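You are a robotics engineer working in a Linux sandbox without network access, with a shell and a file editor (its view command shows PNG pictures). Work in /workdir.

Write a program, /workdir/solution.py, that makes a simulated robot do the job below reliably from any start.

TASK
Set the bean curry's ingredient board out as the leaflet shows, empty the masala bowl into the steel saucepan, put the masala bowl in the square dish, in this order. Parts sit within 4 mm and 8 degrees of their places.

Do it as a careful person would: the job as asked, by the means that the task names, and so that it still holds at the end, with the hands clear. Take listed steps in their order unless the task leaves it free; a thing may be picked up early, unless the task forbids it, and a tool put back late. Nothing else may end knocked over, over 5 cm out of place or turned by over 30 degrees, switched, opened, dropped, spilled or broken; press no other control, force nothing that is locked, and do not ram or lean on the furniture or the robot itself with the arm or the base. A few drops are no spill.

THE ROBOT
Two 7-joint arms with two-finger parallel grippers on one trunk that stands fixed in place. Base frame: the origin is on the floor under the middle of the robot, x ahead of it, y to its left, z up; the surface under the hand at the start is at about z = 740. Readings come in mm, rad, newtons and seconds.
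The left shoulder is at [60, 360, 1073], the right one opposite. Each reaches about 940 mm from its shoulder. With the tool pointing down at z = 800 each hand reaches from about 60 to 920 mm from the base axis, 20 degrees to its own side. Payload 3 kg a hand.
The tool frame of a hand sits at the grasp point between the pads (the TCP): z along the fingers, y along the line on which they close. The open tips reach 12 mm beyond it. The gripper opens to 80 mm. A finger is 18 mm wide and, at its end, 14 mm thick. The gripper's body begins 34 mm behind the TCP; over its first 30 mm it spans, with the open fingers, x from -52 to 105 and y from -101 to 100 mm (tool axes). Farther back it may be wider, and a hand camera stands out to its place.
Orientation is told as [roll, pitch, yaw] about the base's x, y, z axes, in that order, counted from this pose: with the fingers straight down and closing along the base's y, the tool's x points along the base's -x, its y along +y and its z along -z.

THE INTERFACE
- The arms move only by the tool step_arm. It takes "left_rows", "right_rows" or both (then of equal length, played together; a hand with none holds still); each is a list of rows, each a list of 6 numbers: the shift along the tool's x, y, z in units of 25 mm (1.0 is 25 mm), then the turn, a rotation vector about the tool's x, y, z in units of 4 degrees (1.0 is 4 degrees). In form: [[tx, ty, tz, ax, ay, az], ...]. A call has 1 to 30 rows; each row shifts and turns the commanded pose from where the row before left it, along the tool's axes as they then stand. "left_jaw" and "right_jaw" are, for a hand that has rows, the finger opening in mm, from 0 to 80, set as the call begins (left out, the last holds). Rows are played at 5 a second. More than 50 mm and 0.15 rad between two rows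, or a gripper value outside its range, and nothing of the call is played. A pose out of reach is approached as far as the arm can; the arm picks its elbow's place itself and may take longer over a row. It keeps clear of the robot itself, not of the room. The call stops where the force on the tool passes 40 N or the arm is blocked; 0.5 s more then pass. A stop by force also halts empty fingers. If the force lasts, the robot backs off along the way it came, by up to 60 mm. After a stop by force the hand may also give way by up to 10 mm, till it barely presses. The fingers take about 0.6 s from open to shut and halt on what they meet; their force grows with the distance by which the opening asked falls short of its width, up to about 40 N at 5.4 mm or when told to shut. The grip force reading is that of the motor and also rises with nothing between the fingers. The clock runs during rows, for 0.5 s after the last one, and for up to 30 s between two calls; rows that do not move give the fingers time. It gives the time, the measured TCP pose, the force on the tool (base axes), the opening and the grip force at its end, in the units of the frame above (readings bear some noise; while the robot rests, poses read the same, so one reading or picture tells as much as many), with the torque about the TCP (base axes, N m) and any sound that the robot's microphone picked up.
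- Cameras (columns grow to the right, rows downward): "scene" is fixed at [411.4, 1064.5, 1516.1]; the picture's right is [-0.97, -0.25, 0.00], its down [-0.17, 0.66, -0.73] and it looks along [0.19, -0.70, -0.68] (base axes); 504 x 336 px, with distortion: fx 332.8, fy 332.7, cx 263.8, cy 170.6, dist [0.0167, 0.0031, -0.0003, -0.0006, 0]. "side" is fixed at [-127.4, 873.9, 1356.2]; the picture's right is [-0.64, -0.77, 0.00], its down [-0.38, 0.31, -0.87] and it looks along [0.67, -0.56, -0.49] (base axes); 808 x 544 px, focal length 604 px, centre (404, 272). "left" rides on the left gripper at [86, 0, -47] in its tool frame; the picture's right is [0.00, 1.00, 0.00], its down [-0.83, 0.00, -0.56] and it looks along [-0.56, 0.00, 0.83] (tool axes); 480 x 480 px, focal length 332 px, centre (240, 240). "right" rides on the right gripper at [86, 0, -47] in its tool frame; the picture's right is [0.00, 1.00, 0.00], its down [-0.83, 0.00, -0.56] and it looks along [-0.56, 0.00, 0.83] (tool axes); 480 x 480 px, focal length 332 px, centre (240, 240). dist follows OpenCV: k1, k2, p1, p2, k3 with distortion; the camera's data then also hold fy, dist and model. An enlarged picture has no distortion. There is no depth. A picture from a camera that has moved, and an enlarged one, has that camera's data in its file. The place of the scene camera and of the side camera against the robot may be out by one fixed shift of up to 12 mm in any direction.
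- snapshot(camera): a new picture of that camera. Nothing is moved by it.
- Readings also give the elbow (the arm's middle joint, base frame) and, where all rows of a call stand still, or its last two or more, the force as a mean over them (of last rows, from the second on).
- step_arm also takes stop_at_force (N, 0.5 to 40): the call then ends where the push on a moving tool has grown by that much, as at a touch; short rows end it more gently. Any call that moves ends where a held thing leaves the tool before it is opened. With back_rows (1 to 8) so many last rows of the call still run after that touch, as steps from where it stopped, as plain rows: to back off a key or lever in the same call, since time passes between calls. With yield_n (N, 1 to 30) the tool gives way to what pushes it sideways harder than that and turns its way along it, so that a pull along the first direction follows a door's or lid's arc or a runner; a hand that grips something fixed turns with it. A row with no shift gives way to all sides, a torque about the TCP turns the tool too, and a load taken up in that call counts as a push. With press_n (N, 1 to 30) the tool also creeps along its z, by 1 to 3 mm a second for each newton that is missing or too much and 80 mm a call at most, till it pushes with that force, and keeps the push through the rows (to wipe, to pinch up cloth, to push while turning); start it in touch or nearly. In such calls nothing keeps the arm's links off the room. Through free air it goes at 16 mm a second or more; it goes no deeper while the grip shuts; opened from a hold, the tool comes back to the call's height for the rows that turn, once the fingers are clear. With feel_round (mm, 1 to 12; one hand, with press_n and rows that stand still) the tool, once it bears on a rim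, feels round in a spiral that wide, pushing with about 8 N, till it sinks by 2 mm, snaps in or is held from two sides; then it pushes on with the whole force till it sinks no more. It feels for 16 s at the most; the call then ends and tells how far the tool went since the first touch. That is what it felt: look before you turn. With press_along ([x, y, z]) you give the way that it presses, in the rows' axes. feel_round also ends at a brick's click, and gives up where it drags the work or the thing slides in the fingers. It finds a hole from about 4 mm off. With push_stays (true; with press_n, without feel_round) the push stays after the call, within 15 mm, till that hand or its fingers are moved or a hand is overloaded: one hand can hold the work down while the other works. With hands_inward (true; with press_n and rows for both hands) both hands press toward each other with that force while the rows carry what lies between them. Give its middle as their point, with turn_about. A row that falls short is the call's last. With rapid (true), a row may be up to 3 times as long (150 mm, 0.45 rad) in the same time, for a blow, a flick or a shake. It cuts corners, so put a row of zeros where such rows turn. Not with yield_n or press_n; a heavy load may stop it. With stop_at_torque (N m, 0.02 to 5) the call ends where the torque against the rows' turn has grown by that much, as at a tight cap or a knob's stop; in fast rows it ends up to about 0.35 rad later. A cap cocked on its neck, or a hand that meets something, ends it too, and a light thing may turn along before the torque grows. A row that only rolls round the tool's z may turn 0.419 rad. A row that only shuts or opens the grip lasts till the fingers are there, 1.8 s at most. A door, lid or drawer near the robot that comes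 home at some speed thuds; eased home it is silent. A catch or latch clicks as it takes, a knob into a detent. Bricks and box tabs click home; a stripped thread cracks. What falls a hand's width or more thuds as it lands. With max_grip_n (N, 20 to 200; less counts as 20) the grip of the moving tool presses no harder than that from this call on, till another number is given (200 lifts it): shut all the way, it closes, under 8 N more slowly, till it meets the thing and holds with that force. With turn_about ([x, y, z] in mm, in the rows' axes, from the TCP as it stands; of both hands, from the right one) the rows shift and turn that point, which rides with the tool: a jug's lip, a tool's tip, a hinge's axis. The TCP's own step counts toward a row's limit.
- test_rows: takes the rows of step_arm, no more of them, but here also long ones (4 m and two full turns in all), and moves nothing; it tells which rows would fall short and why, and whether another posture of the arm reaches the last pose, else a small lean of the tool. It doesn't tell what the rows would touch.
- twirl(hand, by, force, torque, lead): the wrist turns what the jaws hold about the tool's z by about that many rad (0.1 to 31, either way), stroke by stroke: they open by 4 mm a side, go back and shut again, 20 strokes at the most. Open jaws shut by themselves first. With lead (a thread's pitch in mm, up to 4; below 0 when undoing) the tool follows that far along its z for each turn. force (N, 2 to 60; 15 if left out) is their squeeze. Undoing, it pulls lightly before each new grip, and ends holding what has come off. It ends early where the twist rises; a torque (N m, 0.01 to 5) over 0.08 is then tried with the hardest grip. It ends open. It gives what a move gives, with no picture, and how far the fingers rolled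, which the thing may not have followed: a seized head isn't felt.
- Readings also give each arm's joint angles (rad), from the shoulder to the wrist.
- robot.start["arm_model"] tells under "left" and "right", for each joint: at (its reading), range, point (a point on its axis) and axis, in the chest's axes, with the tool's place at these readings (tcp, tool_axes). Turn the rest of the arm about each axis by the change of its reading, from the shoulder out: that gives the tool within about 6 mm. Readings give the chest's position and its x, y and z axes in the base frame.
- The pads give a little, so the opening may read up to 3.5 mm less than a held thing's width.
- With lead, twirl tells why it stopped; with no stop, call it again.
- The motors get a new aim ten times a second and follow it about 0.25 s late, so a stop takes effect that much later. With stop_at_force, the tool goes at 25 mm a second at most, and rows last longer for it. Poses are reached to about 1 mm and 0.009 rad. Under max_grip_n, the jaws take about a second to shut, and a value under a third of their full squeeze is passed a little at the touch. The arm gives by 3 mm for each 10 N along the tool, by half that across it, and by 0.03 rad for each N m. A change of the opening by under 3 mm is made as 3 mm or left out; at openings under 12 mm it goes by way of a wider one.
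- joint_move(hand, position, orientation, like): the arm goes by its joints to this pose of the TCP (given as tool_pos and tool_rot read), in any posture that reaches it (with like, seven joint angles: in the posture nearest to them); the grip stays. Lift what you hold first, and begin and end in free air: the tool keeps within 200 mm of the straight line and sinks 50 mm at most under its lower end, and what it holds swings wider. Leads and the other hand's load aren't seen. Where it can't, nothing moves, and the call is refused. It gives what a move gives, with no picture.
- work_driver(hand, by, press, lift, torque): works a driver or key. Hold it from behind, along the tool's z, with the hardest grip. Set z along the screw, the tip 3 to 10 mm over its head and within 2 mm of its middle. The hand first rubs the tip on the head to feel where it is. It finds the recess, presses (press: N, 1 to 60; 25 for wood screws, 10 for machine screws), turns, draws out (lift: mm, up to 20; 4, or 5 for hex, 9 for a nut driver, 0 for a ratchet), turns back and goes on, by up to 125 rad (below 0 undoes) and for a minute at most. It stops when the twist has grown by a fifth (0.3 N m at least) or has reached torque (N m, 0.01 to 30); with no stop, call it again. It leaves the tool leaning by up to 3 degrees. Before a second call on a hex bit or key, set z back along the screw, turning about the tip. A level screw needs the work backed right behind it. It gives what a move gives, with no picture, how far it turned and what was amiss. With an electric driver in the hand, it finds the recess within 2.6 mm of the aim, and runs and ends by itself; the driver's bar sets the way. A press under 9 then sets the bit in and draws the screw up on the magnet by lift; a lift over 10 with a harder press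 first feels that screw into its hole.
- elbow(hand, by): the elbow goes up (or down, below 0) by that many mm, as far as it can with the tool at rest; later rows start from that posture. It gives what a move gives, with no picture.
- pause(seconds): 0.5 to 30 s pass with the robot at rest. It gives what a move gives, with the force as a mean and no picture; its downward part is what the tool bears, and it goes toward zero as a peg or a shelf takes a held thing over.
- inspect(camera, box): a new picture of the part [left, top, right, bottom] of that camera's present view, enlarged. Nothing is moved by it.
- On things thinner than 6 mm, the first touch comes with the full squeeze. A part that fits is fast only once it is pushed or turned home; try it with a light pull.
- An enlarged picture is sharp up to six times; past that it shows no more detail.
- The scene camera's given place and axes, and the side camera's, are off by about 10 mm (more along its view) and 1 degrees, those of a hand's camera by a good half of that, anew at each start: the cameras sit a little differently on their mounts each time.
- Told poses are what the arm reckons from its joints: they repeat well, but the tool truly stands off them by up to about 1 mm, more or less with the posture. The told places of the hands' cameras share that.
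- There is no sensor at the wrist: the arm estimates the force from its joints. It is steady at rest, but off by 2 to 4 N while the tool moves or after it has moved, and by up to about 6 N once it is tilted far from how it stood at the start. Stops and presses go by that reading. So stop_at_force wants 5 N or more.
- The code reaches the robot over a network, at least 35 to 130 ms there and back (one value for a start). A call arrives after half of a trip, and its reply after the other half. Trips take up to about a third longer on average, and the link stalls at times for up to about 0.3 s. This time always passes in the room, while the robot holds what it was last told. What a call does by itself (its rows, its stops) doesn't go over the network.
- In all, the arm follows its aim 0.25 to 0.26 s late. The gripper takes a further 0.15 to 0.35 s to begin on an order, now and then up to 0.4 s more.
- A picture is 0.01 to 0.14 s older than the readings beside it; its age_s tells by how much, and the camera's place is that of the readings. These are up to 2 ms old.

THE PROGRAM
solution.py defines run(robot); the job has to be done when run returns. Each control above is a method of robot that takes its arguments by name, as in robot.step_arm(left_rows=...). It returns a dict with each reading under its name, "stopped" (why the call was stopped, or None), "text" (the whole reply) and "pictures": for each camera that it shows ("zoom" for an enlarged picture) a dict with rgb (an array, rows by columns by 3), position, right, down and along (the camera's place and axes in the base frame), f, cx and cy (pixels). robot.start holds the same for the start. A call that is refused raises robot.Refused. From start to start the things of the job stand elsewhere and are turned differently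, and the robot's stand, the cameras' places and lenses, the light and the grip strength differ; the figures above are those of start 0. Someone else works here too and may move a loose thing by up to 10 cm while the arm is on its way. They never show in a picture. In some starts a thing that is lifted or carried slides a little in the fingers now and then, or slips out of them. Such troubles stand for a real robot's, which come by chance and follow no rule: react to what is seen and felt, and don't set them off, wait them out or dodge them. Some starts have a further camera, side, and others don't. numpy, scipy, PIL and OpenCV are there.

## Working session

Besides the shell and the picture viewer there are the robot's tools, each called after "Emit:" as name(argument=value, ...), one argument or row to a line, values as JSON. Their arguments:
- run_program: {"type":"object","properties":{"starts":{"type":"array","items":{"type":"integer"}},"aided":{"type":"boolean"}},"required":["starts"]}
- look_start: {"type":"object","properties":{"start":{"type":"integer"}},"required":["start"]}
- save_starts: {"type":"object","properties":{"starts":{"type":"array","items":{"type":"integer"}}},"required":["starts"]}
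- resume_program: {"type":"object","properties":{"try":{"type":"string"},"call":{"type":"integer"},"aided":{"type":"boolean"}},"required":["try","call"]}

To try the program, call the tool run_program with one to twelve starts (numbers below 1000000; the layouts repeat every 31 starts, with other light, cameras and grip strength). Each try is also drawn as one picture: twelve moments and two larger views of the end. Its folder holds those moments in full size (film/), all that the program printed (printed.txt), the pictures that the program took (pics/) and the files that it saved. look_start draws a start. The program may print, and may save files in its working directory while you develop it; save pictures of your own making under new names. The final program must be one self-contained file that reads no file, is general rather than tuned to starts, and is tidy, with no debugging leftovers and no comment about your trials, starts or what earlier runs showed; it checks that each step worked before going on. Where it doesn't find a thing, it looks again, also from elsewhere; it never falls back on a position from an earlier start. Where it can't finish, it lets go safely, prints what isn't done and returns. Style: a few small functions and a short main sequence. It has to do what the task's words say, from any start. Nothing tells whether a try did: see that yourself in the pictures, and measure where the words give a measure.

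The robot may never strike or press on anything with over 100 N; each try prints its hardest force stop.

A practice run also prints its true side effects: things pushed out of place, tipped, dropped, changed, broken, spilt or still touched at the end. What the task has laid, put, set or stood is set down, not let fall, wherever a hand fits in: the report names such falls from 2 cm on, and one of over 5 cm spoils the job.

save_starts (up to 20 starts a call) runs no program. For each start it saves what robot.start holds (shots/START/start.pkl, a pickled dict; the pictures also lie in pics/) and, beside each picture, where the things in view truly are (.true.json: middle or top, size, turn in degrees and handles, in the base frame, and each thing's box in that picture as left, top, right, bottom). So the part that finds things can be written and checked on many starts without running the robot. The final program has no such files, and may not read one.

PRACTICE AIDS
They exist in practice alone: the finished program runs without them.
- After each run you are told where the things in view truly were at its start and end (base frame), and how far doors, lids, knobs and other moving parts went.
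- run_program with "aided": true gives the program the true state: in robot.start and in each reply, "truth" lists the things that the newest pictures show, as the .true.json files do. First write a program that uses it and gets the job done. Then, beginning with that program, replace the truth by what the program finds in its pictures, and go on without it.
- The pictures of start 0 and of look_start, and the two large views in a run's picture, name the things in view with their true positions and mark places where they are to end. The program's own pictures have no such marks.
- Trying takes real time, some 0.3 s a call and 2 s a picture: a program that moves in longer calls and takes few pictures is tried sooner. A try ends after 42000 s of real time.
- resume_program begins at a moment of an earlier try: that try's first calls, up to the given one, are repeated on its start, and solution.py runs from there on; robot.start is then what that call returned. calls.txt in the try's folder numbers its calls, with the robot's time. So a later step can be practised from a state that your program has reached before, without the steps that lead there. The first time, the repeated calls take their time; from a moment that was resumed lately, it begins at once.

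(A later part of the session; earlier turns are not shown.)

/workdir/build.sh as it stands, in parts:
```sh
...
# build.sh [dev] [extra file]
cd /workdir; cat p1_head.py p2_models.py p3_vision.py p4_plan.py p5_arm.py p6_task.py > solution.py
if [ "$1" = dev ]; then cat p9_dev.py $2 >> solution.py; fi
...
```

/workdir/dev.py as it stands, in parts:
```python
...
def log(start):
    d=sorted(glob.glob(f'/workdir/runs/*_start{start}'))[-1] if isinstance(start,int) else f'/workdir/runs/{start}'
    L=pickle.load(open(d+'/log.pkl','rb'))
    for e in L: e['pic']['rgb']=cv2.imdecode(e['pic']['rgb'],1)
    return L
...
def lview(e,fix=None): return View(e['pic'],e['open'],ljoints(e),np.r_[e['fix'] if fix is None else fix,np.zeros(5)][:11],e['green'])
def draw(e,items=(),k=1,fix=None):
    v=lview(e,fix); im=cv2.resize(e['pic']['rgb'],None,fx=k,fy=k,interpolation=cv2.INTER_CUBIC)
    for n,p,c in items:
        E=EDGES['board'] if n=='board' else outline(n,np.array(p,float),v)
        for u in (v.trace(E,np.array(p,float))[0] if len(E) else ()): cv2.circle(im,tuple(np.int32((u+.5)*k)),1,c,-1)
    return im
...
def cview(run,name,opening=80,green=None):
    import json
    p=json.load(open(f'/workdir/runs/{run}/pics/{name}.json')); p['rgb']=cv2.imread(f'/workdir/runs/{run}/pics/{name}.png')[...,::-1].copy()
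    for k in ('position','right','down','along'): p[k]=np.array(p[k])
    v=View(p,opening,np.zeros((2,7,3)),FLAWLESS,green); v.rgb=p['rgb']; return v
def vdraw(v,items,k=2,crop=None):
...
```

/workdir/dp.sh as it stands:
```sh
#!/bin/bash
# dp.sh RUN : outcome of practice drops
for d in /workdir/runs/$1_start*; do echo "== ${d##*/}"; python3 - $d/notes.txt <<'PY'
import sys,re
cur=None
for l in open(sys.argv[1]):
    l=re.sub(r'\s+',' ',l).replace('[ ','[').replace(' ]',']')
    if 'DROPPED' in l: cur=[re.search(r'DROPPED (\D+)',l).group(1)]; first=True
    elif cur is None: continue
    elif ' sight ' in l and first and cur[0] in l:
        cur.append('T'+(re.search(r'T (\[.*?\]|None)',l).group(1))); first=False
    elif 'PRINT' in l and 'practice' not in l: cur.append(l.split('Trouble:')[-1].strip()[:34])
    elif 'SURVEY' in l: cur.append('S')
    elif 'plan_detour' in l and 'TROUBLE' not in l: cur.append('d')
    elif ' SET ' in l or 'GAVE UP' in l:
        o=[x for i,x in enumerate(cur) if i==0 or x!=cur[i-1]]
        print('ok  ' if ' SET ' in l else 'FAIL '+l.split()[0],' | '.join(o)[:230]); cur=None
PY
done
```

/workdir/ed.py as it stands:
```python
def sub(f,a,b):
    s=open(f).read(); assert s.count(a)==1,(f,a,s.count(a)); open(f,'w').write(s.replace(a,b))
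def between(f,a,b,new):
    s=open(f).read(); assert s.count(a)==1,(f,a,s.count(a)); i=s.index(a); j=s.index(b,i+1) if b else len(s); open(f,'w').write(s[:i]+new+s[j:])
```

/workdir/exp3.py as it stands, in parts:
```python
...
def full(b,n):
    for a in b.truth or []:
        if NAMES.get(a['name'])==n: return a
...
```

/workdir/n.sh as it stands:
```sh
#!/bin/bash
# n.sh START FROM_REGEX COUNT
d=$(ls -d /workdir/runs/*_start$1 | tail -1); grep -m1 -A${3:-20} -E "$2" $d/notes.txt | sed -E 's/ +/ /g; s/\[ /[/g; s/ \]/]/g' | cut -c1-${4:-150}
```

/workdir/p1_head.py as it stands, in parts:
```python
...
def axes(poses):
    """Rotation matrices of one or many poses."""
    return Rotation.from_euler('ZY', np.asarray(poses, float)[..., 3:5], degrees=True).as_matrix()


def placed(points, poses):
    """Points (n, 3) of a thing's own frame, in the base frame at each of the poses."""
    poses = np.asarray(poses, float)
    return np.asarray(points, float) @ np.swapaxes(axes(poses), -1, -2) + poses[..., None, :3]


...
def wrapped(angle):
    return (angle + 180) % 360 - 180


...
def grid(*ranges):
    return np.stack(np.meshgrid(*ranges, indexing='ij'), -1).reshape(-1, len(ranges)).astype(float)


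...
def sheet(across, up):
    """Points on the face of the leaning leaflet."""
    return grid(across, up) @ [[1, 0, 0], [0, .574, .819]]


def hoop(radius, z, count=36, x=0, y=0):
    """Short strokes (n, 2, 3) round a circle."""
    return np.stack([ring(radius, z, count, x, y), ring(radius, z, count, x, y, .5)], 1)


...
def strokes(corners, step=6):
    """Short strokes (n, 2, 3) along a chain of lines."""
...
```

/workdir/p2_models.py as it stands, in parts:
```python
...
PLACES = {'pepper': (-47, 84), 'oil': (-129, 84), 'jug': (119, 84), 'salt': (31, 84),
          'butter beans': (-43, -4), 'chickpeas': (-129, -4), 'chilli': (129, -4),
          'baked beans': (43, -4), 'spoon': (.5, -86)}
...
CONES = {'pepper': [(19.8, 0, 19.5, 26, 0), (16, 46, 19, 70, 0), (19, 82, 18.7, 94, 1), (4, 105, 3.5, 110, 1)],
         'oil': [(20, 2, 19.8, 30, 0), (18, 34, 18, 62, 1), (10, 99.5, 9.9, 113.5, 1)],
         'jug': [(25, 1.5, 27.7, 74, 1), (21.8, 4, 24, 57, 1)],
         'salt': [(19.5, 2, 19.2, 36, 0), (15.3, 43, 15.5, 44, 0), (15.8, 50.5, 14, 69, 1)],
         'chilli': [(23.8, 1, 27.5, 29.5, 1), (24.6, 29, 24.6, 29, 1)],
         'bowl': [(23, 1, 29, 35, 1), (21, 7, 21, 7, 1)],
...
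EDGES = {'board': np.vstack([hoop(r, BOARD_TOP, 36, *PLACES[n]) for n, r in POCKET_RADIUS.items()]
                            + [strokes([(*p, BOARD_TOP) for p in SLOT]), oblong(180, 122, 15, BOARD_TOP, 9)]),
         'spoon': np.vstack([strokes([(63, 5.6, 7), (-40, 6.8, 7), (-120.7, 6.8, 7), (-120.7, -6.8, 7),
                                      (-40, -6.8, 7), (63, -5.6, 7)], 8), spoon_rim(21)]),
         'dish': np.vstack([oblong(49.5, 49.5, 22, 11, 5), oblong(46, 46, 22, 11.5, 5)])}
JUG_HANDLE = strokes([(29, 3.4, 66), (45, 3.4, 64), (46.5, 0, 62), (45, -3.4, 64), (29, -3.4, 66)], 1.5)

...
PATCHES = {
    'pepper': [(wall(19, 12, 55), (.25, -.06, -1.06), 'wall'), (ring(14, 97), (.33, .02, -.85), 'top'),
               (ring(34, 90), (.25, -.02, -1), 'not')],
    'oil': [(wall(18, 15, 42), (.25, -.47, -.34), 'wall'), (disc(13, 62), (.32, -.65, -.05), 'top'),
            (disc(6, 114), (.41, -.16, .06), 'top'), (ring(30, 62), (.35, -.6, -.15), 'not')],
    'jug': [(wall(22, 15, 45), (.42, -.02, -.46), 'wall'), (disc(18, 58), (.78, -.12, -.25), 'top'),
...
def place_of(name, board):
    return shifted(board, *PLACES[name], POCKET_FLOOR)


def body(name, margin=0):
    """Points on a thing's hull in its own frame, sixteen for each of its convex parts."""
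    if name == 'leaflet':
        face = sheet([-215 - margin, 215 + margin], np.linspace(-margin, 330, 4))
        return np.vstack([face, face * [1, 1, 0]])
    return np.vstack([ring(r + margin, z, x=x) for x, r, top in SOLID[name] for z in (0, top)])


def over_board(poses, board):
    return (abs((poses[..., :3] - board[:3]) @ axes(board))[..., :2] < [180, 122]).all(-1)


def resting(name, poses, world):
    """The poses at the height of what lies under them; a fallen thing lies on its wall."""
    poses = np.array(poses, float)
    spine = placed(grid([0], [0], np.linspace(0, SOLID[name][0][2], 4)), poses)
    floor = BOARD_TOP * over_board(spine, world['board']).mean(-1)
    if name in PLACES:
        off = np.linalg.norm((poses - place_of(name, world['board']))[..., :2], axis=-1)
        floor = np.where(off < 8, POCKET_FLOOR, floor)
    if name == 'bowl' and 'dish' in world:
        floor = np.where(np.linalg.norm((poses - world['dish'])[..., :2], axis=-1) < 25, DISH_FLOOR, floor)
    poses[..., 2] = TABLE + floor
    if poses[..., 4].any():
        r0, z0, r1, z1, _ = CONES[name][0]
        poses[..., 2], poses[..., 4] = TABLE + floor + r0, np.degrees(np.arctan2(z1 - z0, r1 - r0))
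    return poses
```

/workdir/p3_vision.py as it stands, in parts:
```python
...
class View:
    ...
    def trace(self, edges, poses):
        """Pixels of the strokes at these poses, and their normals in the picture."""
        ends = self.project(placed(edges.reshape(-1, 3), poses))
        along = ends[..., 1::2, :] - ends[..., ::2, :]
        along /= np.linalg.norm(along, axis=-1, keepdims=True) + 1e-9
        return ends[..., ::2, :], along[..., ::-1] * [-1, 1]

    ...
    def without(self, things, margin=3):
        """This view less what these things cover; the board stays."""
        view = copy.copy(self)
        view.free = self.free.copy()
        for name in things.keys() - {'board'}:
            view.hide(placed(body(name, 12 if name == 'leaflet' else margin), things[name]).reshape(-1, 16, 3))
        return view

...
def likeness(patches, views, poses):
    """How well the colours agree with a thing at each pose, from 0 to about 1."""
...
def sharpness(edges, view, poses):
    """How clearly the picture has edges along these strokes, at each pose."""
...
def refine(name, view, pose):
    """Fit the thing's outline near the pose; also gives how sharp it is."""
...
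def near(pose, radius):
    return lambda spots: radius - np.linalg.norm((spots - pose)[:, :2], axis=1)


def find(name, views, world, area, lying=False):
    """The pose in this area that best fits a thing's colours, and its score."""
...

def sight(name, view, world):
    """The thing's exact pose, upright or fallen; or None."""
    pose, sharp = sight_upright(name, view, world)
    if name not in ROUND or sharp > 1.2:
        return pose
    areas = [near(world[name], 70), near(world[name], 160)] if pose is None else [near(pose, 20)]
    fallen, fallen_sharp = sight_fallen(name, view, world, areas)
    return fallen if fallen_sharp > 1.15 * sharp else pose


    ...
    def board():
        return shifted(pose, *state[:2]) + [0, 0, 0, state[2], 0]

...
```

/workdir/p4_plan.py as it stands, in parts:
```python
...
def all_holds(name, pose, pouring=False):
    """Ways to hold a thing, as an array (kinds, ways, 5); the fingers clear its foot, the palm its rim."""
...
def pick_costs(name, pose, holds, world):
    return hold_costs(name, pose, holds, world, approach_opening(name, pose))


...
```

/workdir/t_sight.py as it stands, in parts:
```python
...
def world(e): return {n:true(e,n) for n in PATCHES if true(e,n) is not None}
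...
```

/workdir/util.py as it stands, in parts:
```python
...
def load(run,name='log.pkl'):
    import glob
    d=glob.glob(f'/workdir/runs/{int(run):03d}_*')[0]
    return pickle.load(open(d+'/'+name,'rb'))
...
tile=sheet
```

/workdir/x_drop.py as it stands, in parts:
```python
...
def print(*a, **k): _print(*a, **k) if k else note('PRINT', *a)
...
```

```bash
cd /workdir; ./dp.sh 045
```

```text
== 045_start200
ok   pepper  | T[528. 211. 813. 101. 0.] | d
ok   oil  | T[743. 256. 815. 175. 0.] | d
ok   jug  | T[822.8 -31.2 778. -135. 0.]
ok   salt  | T[679. 67. 776. 119. 91.] | d
ok   butter beans  | T[626. 181. 783. -63. 0.] | d | no longer see the butter beans at  | d
ok   chickpeas  | T[687. 422. 767. 176. 85.] | d
ok   chilli  | T[579. 159. 783. -74. 82.] | d
ok   baked beans  | T[819. 89. 767. 80. 85.] | there is no way to bring the baked | d
== 045_start202
ok   pepper  | T[633. 149. 776. -21. 85.] | d
ok   oil  | T[728. 197. 808. -82. 0.]
FAIL 462.7 jug  | T[743.7 -30.9 796. -67. 0.] | d | the hand does not hold the jug | d | the right arm did not get there (s | there is no way to bring the jug t
ok   salt  | T[722. 258. 772. -16. 65.] | d | no longer see the salt at the same | d | no longer see the salt at the same | d
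ok   butter beans  | T[573. 330. 765. -171. 0.]
ok   chickpeas  | T[622. 591. 767. -174. 85.] | S | d | no longer see the chickpeas at the | d | no longer see the chickpeas at the | d
FAIL 1508.0 chilli  | T[580. 306. 763. -40. 161.] | S | could not find the chilli | S | could not find the chilli | S | could not find the chilli
FAIL 1571.5 baked beans  | T[698. 152. 792. 103. 42.] | there is no way to bring the baked | d | no longer see the baked beans at t | d | no longer see the baked beans at t
ok   spoon  | T[611. 339. 747. -5. 179.] | d
== 045_start204
ok   pepper  | T[675. 252. 770. -88. 79.] | d
ok   oil  | T[691. 290. 797. -165. 0.]
ok   jug  | T[695.2 -2. 761. -91. 87.] | d
ok   salt  | T[706. 224. 759. 87. 91.] | d
FAIL 1129.2 butter beans  | T[501. 201. 783. -166. 0.] | S | the right arm did not get there (o | S | could not find the butter beans | S | could not find the butter beans
FAIL 1258.7 chickpeas  | T[499. 341. 765. -73. 0.] | the left arm did not get there (st | the board is no longer where it wa
ok   chilli  | T[399. 411. 763. 115. 23.] | no longer see the chilli at the sa
FAIL 1441.2 baked beans  | T[558. 107. 785. -88. 85.] | there is no way to bring the baked
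FAIL 1504.5 spoon  | T[375. 119. 747. -95. 0.] | there is no way to bring the spoon
== 045_start206
ok   pepper  | T[748. 104. 760. 89. 91.] | d | the hand did not get down round th | d
ok   oil  | T[727. 228. 797. 125. 0.]
ok   jug  | T[718.5 -50. 778. -66. 0.]
ok   salt  | T[723. 159. 759. 94. 91.] | d
FAIL 1135.2 butter beans  | T[2534. 331. -59996. 118. 81.] | S | could not find the butter beans | S | could not find the butter beans | S | could not find the butter beans
ok   chickpeas  | T[470. 234. 767. 47. 85.] | d
ok   chilli  | T[500. 375. 755. -57. 0.]
ok   baked beans  | T[738. 260. 765. 160. 0.]
FAIL 1963.8 spoon  | T[467. 118. 765. -63. 0.] | S | could not find the spoon | S | could not find the spoon | S | could not find the spoon
== 045_start208
FAIL 296.3 pepper  | T[649. 131. 775. -43. 74.] | S | there is no way to bring the peppe
ok   oil  | T[536. 92. 778. 109. 90.] | d
ok   jug  | T[675.3 -165.1 796. -81. 0.] | S | d
ok   salt  | T[788. 140. 759. -65. 91.] | d
FAIL 861.2 butter beans  | T[591. 160. 767. -128. 85.] | there is no way to bring the butte
ok   chickpeas  | T[736. 67. 765. -27. 0.]
ok   chilli  | T[661. 34. 773. 104. 0.] | d
ok   baked beans  | T[744. 54. 765. -79. 0.]
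FAIL 1206.9 spoon  | T[505. 152. 758. -141. 12.] | there is no way to bring the spoon
== 045_start210
FAIL 202.2 pepper  | T[915. 331. 760. 167. 91.] | there is no way to bring the peppe
ok   oil  | T[685. 346. 797. 48. 0.]
FAIL 331.4 jug  | T[854.8 113.7 774. 110. 88.] | there is no way to bring the jug t
ok   salt  | T[782. 137. 776. 56. 0.]
ok   butter beans  | T[536. 330. 765. -94. 0.]
ok   chickpeas  | T[593. 379. 765. 156. 0.]
ok   chilli  | T[693. 305. 766. 34. 82.] | d
ok   baked beans  | T[732. 319. 765. -42. 0.]
FAIL 790.9 spoon  | T[643. 303. 747. 2. 178.] | there is no way to bring the spoon
```

```bash
cd /workdir; tail -12 runs/045_start200/notes.txt | cut -c1-170; cat > mkdrop.py <<'EOF'
import sys,re,os
from dev import *
C=pickle.load(open('drop_cases.pkl','rb')) if os.path.exists('drop_cases.pkl') else {}
for d in sorted(glob.glob(f'runs/{sys.argv[1]}_start*')):
    run=d.split('/')[1]; L=pickle.load(open(d+'/log.pkl','rb'))
    for l in open(d+'/notes.txt'):
        m=re.match(r'([\d.]+) GAVE UP (\D+?) (\[|None)',l)
        if m:
            t=float(m.group(1)); E=[e for e in L if e['t']<=t]
            fix={e['hand']:e['fix'] for e in L}
            C[run,m.group(2)]=dict(last=E[-3:],survey=L[:8],fix=fix,world0=L[22]['world'])
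pickle.dump(C,open('drop_cases.pkl','wb')); print(list(C))
EOF
python3 mkdrop.py 045; cat > v_drop.py <<'EOF'
from dev import *
import sys
C=pickle.load(open('drop_cases.pkl','rb')); ims=[]
for (run,n),c in C.items():
    if not run.startswith(sys.argv[1]): continue
    e=c['last'][-1]; e=dict(e,pic=dict(e['pic'],rgb=cv2.imdecode(e['pic']['rgb'],1)))
    if e['tag']=='survey' : continue
    im=draw(e,[(n,e['world'][n],(255,0,255))]); cv2.putText(im,run[-3:]+' '+n,(5,25),0,.9,(255,255,0),2); ims.append(im)
sheet(ims,4,'a',(380,380))
EOF
python3 v_drop.py 045
```

```text
1058.6 PRINT Trouble: there is no way to bring the spoon to the goal
1064.4 sight 112 spoon [619.8 328.5 740.  357.8   0. ] T [620. 327. 747.  -2.   0.] d [ 0.2 -0. ] ERR [-0.2  1.5 -0.2]
1064.4 rim_light 113 0.118 [620. 327. 747.  -2.   0.]
1064.4 plan_detour TROUBLE there is no way to bring the spoon to the goal
1064.4 PRINT Trouble: there is no way to bring the spoon to the goal
1070.1 sight 114 spoon [619.9 328.4 740.  357.8   0. ] T [620. 327. 747.  -2.   0.] d [ 0.1 -0. ] ERR [-0.1  1.4 -0.2]
1070.1 rim_light 115 0.113 [620. 327. 747.  -2.   0.]
1070.1 plan_detour TROUBLE there is no way to bring the spoon to the goal
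1070.1 PRINT Trouble: there is no way to bring the spoon to the goal
1073.3 GAVE UP spoon [620. 327. 747.  -2.   0.] [619.9 328.4 740.  357.8   0. ]
1080.7 PRINT Done.
1080.7 END pepper[1.5, -0.8, 806.0, 0.0, 0.0] oil[0.5, -0.2, 808.0, -0.0, 0.0] jug[0.5, 0.3, 789.0, 0.0, 0.0] salt[0.5, -0.4, 787.0, -0.0, 0.0] butter[0.1, 0.3, 776.0, 0.
[('045_start200', 'spoon'), ('045_start202', 'jug'), ('045_start202', 'chilli'), ('045_start202', 'baked beans'), ('045_start204', 'butter beans'), ('045_start204', 'chickpeas'), ('045_start204', 'baked beans'), ('045_start204', 'spoon'), ('045_start206', 'butter beans'), ('045_start206', 'spoon'), ('045_start208', 'pepper'), ('045_start208', 'butter beans'), ('045_start208', 'spoon'), ('045_start210', 'pepper'), ('045_start210', 'jug'), ('045_start210', 'spoon')]Traceback (most recent call last):
  File "/workdir/v_drop.py", line 9, in <module>
    sheet(ims,4,'a',(380,380))
    ~~~~~^^^^^^^^^^^^^^^^^^^^^
TypeError: sheet() takes 2 positional arguments but 4 were given
```

View /workdir/v/a.png

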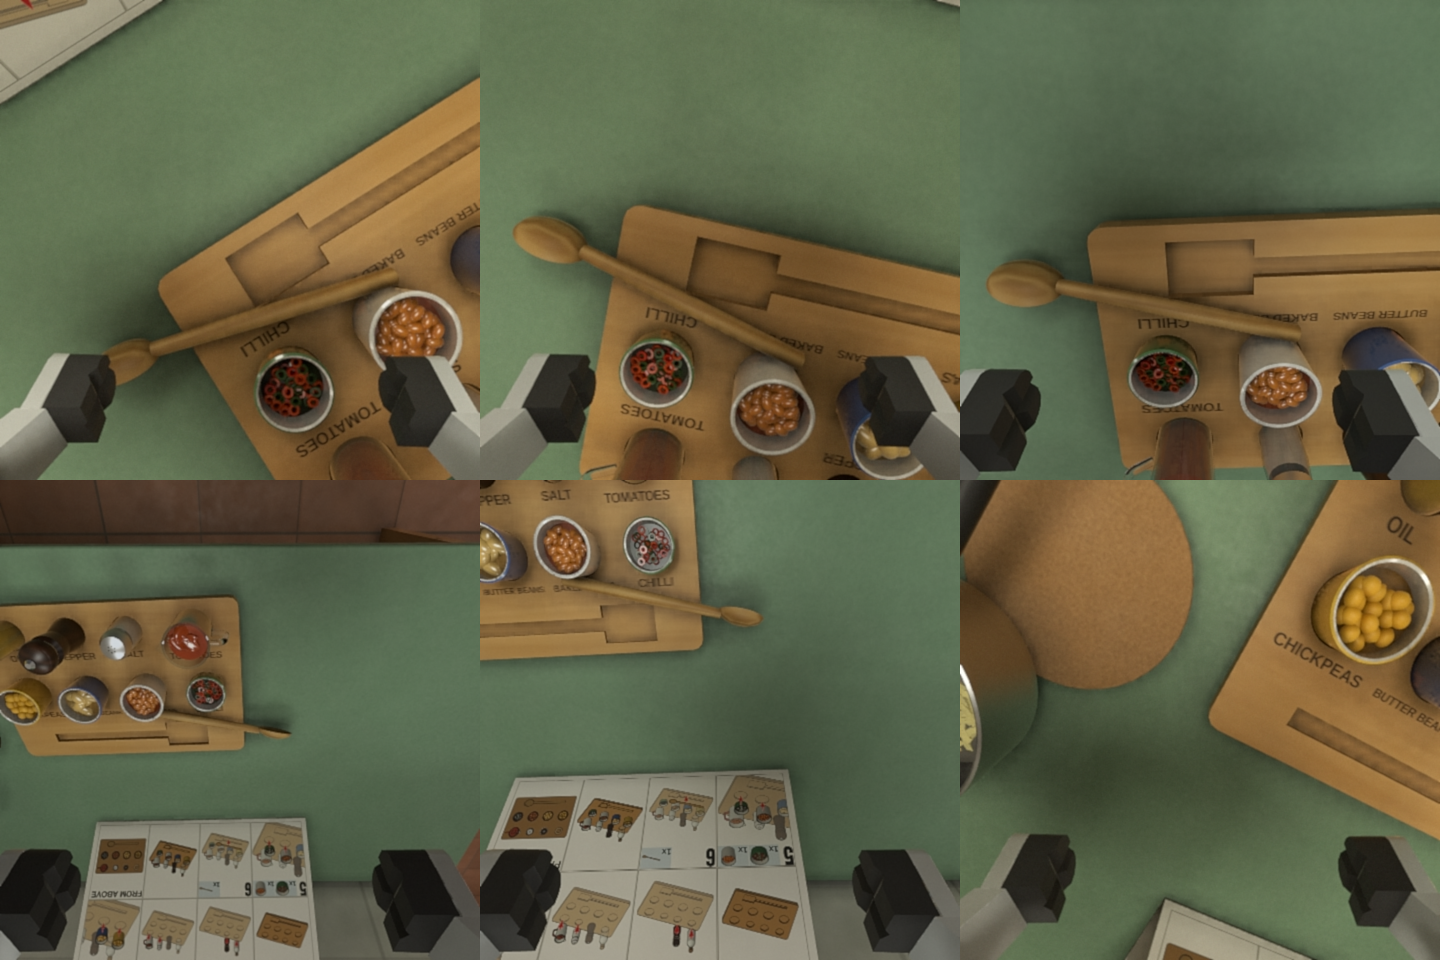

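```bash
cd /workdir; sed -i "s/^sheet(ims,4/tile(ims,4/" v_drop.py; python3 v_drop.py 045; grep -n "spoon" runs/045_start200/notes.txt | cut -c1-150 | head -14
```

```text
210:1052.6 sight 108 spoon [619.6 328.5 740.   -2.2   0. ] T [620. 327. 747.  -2.   0.] d [ -8.2 -18.8] ERR [-0.4  1.5 -0.2]
212:1052.6 plan_detour TROUBLE there is no way to bring the spoon to the goal
213:1052.6 PRINT Trouble: there is no way to bring the spoon to the goal
214:1058.6 sight 110 spoon [619.6 328.5 740.   -2.2   0. ] T [620. 327. 747.  -2.   0.] d [-0.  0.] ERR [-0.4  1.5 -0.2]
216:1058.6 plan_detour TROUBLE there is no way to bring the spoon to the goal
217:1058.6 PRINT Trouble: there is no way to bring the spoon to the goal
218:1064.4 sight 112 spoon [619.8 328.5 740.  357.8   0. ] T [620. 327. 747.  -2.   0.] d [ 0.2 -0. ] ERR [-0.2  1.5 -0.2]
220:1064.4 plan_detour TROUBLE there is no way to bring the spoon to the goal
221:1064.4 PRINT Trouble: there is no way to bring the spoon to the goal
222:1070.1 sight 114 spoon [619.9 328.4 740.  357.8   0. ] T [620. 327. 747.  -2.   0.] d [ 0.1 -0. ] ERR [-0.1  1.4 -0.2]
224:1070.1 plan_detour TROUBLE there is no way to bring the spoon to the goal
225:1070.1 PRINT Trouble: there is no way to bring the spoon to the goal
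226:1073.3 GAVE UP spoon [620. 327. 747.  -2.   0.] [619.9 328.4 740.  357.8   0. ]
228:1080.7 END pepper[1.5, -0.8, 806.0, 0.0, 0.0] oil[0.5, -0.2, 808.0, -0.0, 0.0] jug[0.5, 0.3, 789.0, 0.0, 0.0] salt[0.5, -0.4, 787.0, -0.0, 0.0] bu
```

View /workdir/v/a.png

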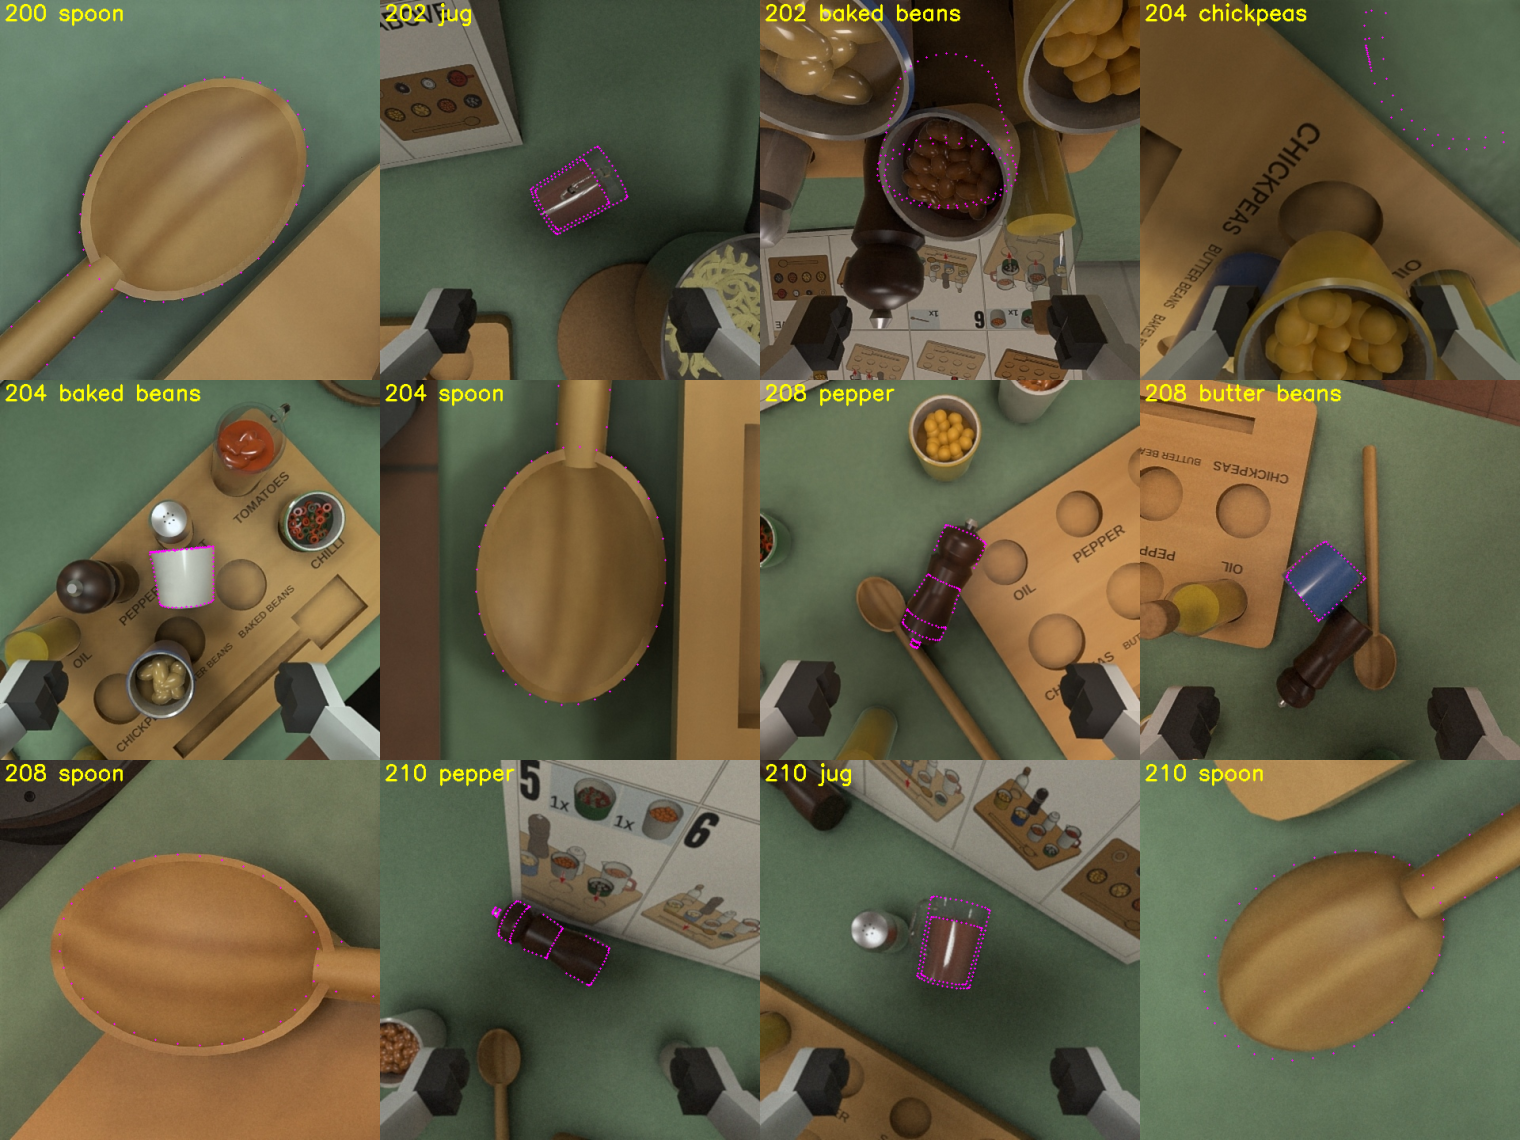

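```bash
cd /workdir; cat > t_drop.py <<'EOF'
from dev import *
import sys
C=pickle.load(open('drop_cases.pkl','rb'))
def views_of(c):
    V=[]
    for e in c['survey']:
        e=dict(e,pic=dict(e['pic'],rgb=cv2.imdecode(e['pic']['rgb'],1))); v=lview(e,c['fix'][e['hand']])
        v.tint*=v.without({n:c['world0'][n] for n in PLACES},12).free; V.append(v)
    return V
CASES={(r[-3:],n):(n,c['last'][-1]['world'],c) for (r,n),c in C.items()}
T={'board':(594,164,-91),'spoon':(521,453,10),'oil':(694,462,0),'salt':(490,475,0),'jug':(786,270,-135),'chickpeas':(672,557,0),'butter beans':(399,254,0),'baked beans':(795,452,0),'chilli':(555,566,0),'bowl':(502,-93,0),'pan':(680,-152,-19),'dish':(487,-261,0),'leaflet':(900,200,-90)}
W={n:np.array([x,y,740,a,0.]) for n,(x,y,a) in T.items()}; W['pepper']=np.array([510,421,759.8,10,90.7])
CASES['250','pepper']=('pepper',W,C['045_start200','spoon'])
SKIP={('202','chilli'),('204','butter beans'),('204','chickpeas'),('206','butter beans'),('206','spoon')}
if __name__=='__main__':
  for k,(n,W,c) in CASES.items():
    if k in SKIP: continue
    p=W[n]; H=all_holds(n,p); f=lambda W: round(float(np.min([*pick_costs(n,p,H,W).values()])))
    free=f({n:p,'board':W['board']*[1,1,1,1,1]+[0,3000,0,0,0]})
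    one={o:f(without(W,o)) for o in W if o not in(n,'board')}
    print(k,p.round(),'pick',f(W),'alone',free,'w/o board',f({**W,'board':W['board']+[0,3000,0,0,0]}),{o:v for o,v in one.items() if v<1000<=f(W)})
EOF
python3 t_drop.py
```

```text
('200', 'spoon') [620. 328. 740. 358.   0.] pick 1037 alone 1 w/o board 6 {}
('202', 'jug') [ 882. -148.  765.  300.   88.] pick 1026 alone 1017 w/o board 1025 {}
('202', 'baked beans') [689. 147. 758.   0.   0.] pick 12 alone 0 w/o board 12 {}
('204', 'baked beans') [536. 124. 783. 321.  85.] pick 1009 alone 1 w/o board 1008 {'pepper': 1}
('204', 'spoon') [375. 118. 740. 266.   0.] pick 1087 alone 0 w/o board 1 {}
('208', 'pepper') [674.  97. 764. 126.  91.] pick 1015 alone 0 w/o board 1 {'spoon': 4}
('208', 'butter beans') [577. 140. 765.  57.  85.] pick 1009 alone 1 w/o board 1008 {'pepper': 9}
('208', 'spoon') [499. 146. 740. 218.   0.] pick 1043 alone 1 w/o board 8 {'chickpeas': 7, 'butter beans': 7}
('210', 'pepper') [901. 278. 760.  77.  91.] pick 1027 alone 1016 w/o board 1027 {}
('210', 'jug') [817. 106. 765.  17.  88.] pick 1014 alone 8 w/o board 1014 {'salt': 8}
('210', 'spoon') [641. 303. 740.   1.   0.] pick 1057 alone 1 w/o board 24 {}
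('250', 'pepper') [510. 421. 760.  10.  91.] pick 1016 alone 0 w/o board 1015 {'spoon': 0}
```

```bash
cd /workdir
./n.sh 204 'DROPPED butter' 24 190; echo; ./n.sh 204 'DROPPED chickpeas' 16 190
```

```text
599.6 DROPPED butter beans 13 17 [513.5 160. 867.7 -1.3 0.4]
601.1 PRINT Trouble: practice drop
608.3 sight 68 butter beans None T [501. 201. 783. -166. 0.] d None
614.0 sight 69 butter beans None T [501. 201. 783. -166. 0.] d None
624.6 sight 70 butter beans None T [501. 201. 783. -166. 0.] d None
672.7 SURVEY butter beans 78 [406.9 247.2 758. 0. 0.] [501. 201. 783. -166. 0.]
686.3 sight 79 butter beans None T [501. 201. 783. -166. 0.] d None
708.3 follow [389. 216.2 943.2 60. 5.] [387.9 176.3 1151.4 56.9 4.4] out of reach ['right hand out of reach, approached as far as the arm can: row 5 (row 5: the arm would meet the other arm;
708.3 PRINT Trouble: the right arm did not get there (out of reach)
724.1 unwind [-6.1 -36.8 -10.8 141. -6.5 75.4 -13.1]
724.1 reaches right [400.3 -480.3 1150. -0.1 -0.] [364.4 235.8 941.1 195. 34.] [-6. -37. -11. 141. -6. 75. -13.]
724.1 reaches right [400.3 -480.3 1150. -0.1 -0.] [364.4 235.8 941.1 195. 34.] [-6. -37. -11. 141. -6. 75. -13.]
735.9 sight 80 butter beans None T [501. 201. 783. -166. 0.] d None
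735.9 reaches right [364.1 235.6 939.9 195. 33.9] [400. -480. 1150. -0. 0.] [68. 23. -3. 112. -51. 32. -88.]
735.9 reaches right [364.1 235.6 939.9 195. 33.9] [400. -480. 1150. -0. 0.] [68. 23. -3. 112. -51. 32. -88.]
753.8 sight 81 butter beans None T [501. 201. 783. -166. 0.] d None
764.4 sight 82 butter beans None T [501. 201. 783. -166. 0.] d None
794.5 unwind [-6.7 -35.8 -12.6 140.2 -7.7 75. -14.8]
815.7 SURVEY butter beans 90 [415.6 246. 758. 0. 0.] [501. 201. 783. -166. 0.]
829.1 sight 91 butter beans None T [501. 201. 783. -166. 0.] d None
836.5 sight 92 butter beans None T [501. 201. 783. -166. 0.] d None
858.4 sight 93 butter beans None T [501. 201. 783. -166. 0.] d None
908.2 SURVEY butter beans 101 [415.6 237.3 758. 0. 0.] [501. 201. 783. -166. 0.]
908.2 PRINT Trouble: could not find the butter beans
923.0 sight 102 butter beans None T [501. 201. 783. -166. 0.] d None

1152.5 DROPPED chickpeas 13 19 [514.7 282.9 868.3 13.8 -0.]
1154.1 PRINT Trouble: practice drop
1160.2 sight 126 chickpeas [499.2 341.2 740. 0. 0.] T [499. 341. 765. -73. 0.] d [-16.2 58.] ERR [0.2 0.2 0.]
1164.7 sight 127 chickpeas [499.5 341.2 740. 0. 0.] T [499. 341. 765. -73. 0.] d [0.3 -0.] ERR [0.5 0.2 0.]
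1170.3 confirm 128 chickpeas ERR [0.6 0.1 0.]
1176.8 pick chickpeas left [0. 0. 37. 0. 0.] [0.6 0. 36.8 0.4 0.2] 55.0 20.7
1180.1 fit_board 129 [516.4 115.9 -91.6] 0.75 ERR [0.4 -0.1 0.4]
1181.7 play FORCE [-0.6 0.5 -0.2] {} stopped in row 4 (left hand): the force on the tool passed its limit at 40 N (the readings are from after the stop); the commanded pose is now the measur
1181.7 follow [516.7 245.1 809.8 8.8 0.2] [519.7 246. 838.8 9. -0.2] stopped in row 4 (left hand): the force on the tool passed its limit at 40 N (the readings are from after the stop); the 
1181.7 PRINT Trouble: the left arm did not get there (stopped in row 4 (left hand): the force on the tool passed its limit at 40 N (the readings are from after the stop); the commanded pose 
1188.0 lower -2.3
1194.8 sight 130 chickpeas [496.7 341.4 740. 0. 0.] T [496. 342. 765. -74. 0.] d [-2.9 0.3] ERR [0.7 -0.6 0.]
1201.0 confirm 131 chickpeas ERR [1.3 -0.5 0.]
1207.5 pick chickpeas left [0. 0. 37. 270. 0.] [-0. 0.6 37.6 -89.8 0.4] 55.0 20.7
1211.3 fit_board 132 [516.7 117.4 -91.6] 0.65 ERR [0.7 1.4 0.4]
1213.0 play FORCE [-1.1 0.7 3.2] {} stopped in row 4 (left hand): the force on the tool passed its limit at 47 N (the readings are from after the stop); the commanded pose is now the measure
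1213.0 follow [516. 247. 810.6 -51.4 0.4] [520.2 248.6 825.7 -51.4 -0.3] stopped in row 4 (left hand): the force on the tool passed its limit at 47 N (the readings are from after the stop); 
```

```bash
cd /workdir; cat > t_b.py <<'EOF'
from dev import *
L=log('045_start204'); ims=[]; n='butter beans'
for i in (68,69,70):
    e=L[i]; v=lview(e); W=e['world']; t=np.array([501,201,758,0,0.])
    print(i,W[n].round(),'true like',likeness(PATCHES[n],[v],t[None]),likeness(PATCHES[n][:2],[v],t[None]),'refine',refine(n,v,t),[find(n,[v],W,near(W[n],r)) for r in (25,130)])
    ims.append(draw(e,[(n,t,(255,0,255))]))
tile(ims,3,'a',(400,400))
EOF
python3 t_b.py
```

```text
68 [514. 159. 740.   0.   0.] true like [0.21] [0.58] refine (array([501.98, 200.34, 758.  ,   0.  ,   0.  ]), np.float64(1.7745085142867079)) [(array([528.43, 152.74, 758.  ,   0.  ,   0.  ]), np.float64(0.3584087951309622)), (array([556.76, 182.15, 758.  ,   0.  ,   0.  ]), np.float64(0.5201870255366906))]
69 [514. 159. 740.   0.   0.] true like [0.33] [0.56] refine (array([502.17, 200.88, 758.  ,   0.  ,   0.  ]), np.float64(1.7363173702219254)) [(array([526.13, 192.5 , 758.  ,   0.  ,   0.  ]), np.float64(0.4270219165545683)), (array([595.27, 119.62, 758.  ,   0.  ,   0.  ]), np.float64(0.5152902676587496))]
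70 [514. 159. 740.   0.   0.] true like [0.35] [0.62] refine (array([502.04, 200.85, 758.  ,   0.  ,   0.  ]), np.float64(1.903355107421644)) [(array([539.07, 138.91, 758.  ,   0.  ,   0.  ]), np.float64(0.4237984319933036)), (array([565.91, 207.32, 758.  ,   0.  ,   0.  ]), np.float64(0.5295939394484902))]
```

View /workdir/v/a.png

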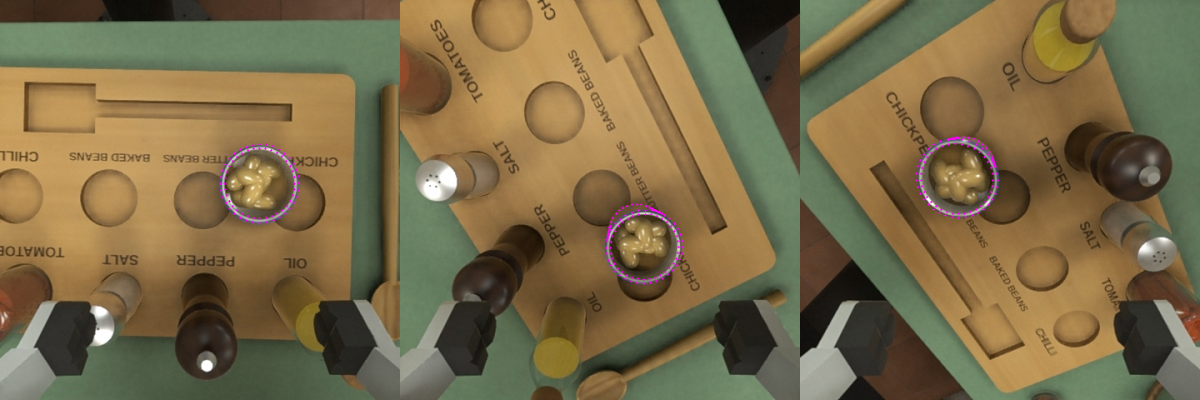

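```bash
cd /workdir; python3 - <<'EOF'
from ed import *
# ---- models
sub('p2_models.py','''def resting(name, poses, world):''','''def on_board(name, world):
    """Whether any part of the thing is over the board."""
    return over_board(placed(body(name), world[name]), world['board']).any()


def resting(name, poses, world):''')
sub('p2_models.py',"JUG_HANDLE =","SPOON_HANDLE = np.vstack([strokes([(-88, y, 7), (88, y, 7)], 12) for y in (-6.5, 6.5)])\nJUG_HANDLE =")
# ---- vision
sub('p3_vision.py','''def sight(name, view, world):''','''def sight_on_board(name, view, world):
    """The same by its outline alone, for a thing on the board whose colour is that of the wood."""
    view, old = view.without(without(world, name)), world[name] * [1, 1, 1, 0, 0]
    for pixel in view.trace(EDGES['board'], world['board'])[0]:
        cv2.circle(view.free, np.int32(pixel), 6, 0, -1)
    view.slopes, steps = [slope * view.free for slope in view.slopes], np.arange(-150, 151, 2.5)
    edges = SPOON_HANDLE if name == 'spoon' else np.vstack([hoop(r, z) for *_, r, z, rim in CONES[name] if rim])
    spots, fits = grid(steps[::8] if name == 'spoon' else steps, steps, [0]), []
    for yaw in range(0, 180, 2) if name == 'spoon' else [0]:
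        poses = old + np.c_[spots @ axes([0, 0, 0, yaw, 0]).T, np.full((len(spots), 2), [yaw, 0])]
        poses = resting(name, poses, world)
        scores = sharpness(edges, view, poses)
        fits.append((scores.max(), poses[scores.argmax()]))
    sharp, pose = max(fits, key=lambda fit: fit[0])
    return pose, sharp


def sight(name, view, world):''')
EOF
cat > t_ob.py <<'EOF'
from dev import *
import time
def go(tag,n,v,W,T):
    t=time.time(); p,s=sight_on_board(n,v,W); d=(p-T)[:3]@axes(T) if T is not None else p[:3]
    print(tag,n,round(float(s),2),d.round(1),'' if T is None else round(wrapped(p[3]-T[3])),round(time.time()-t,1)); return p
L=log('045_start204')
for i in (68,69,70,79,80,81): go(i,'butter beans',lview(L[i]),L[i]['world'],np.array([501,201,758,0,0.]))
L=log('045_start206'); ims=[]
I=[i for i,e in enumerate(L) if e['tag']=='look_at' and e['t']>1400][:6]
for i in I: p=go(i,'spoon',lview(L[i]),L[i]['world'],np.array([467,118,758,-63,0.])); ims.append(draw(L[i],[('spoon',p,(255,0,255))]))
B=np.array([570,-6,740,92,0.]); W={n:place_of(n,B) for n in PLACES}; W['board']=B; W['spoon']=np.array([650,130,740,70,0.])
for f in ('414_right','419_right','427_left'):
    v=cview('044_start249',f); p=go(f,'spoon',v,W,np.array([627,136,758,78,0.])); ims.append(vdraw(v,[('spoon',p,(255,0,255))],1))
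tile(ims,5,'a',(320,320))
EOF
python3 t_ob.py
```

```text
68 butter beans 1.25 [ 0.2 -1.5  0. ] 0 0.3
69 butter beans 1.37 [0.2 1.  0. ] 0 0.2
70 butter beans 1.34 [0.2 1.  0. ] 0 0.2
79 butter beans 1.26 [-1.6  1.2  0. ] 0 0.2
80 butter beans 1.36 [-4.1  1.2  0. ] 0 0.2
81 butter beans 1.2 [0.9 1.2 0. ] 0 0.2
156 spoon 0.3 [ 5.6 28.9  0. ] 159 1.1
157 spoon 1.16 [-157.3  150.4  -18. ] -139 1.1
158 spoon 0.24 [-62.9 253.2 -18. ] -137 1.1
160 spoon 0.93 [-25.   -2.7   0. ] 179 1.1
161 spoon 0.99 [-44.9   0.1   0. ] 179 1.2
162 spoon 1.05 [-25.   -2.7   0. ] 179 1.2
414_right spoon 1.12 [-11.1   1.3   0. ] 0 1.1
419_right spoon 0.79 [-11.1  -3.7   0. ] 0 1.2
427_left spoon 1.08 [-11.1   3.8   0. ] 0 1.2
```

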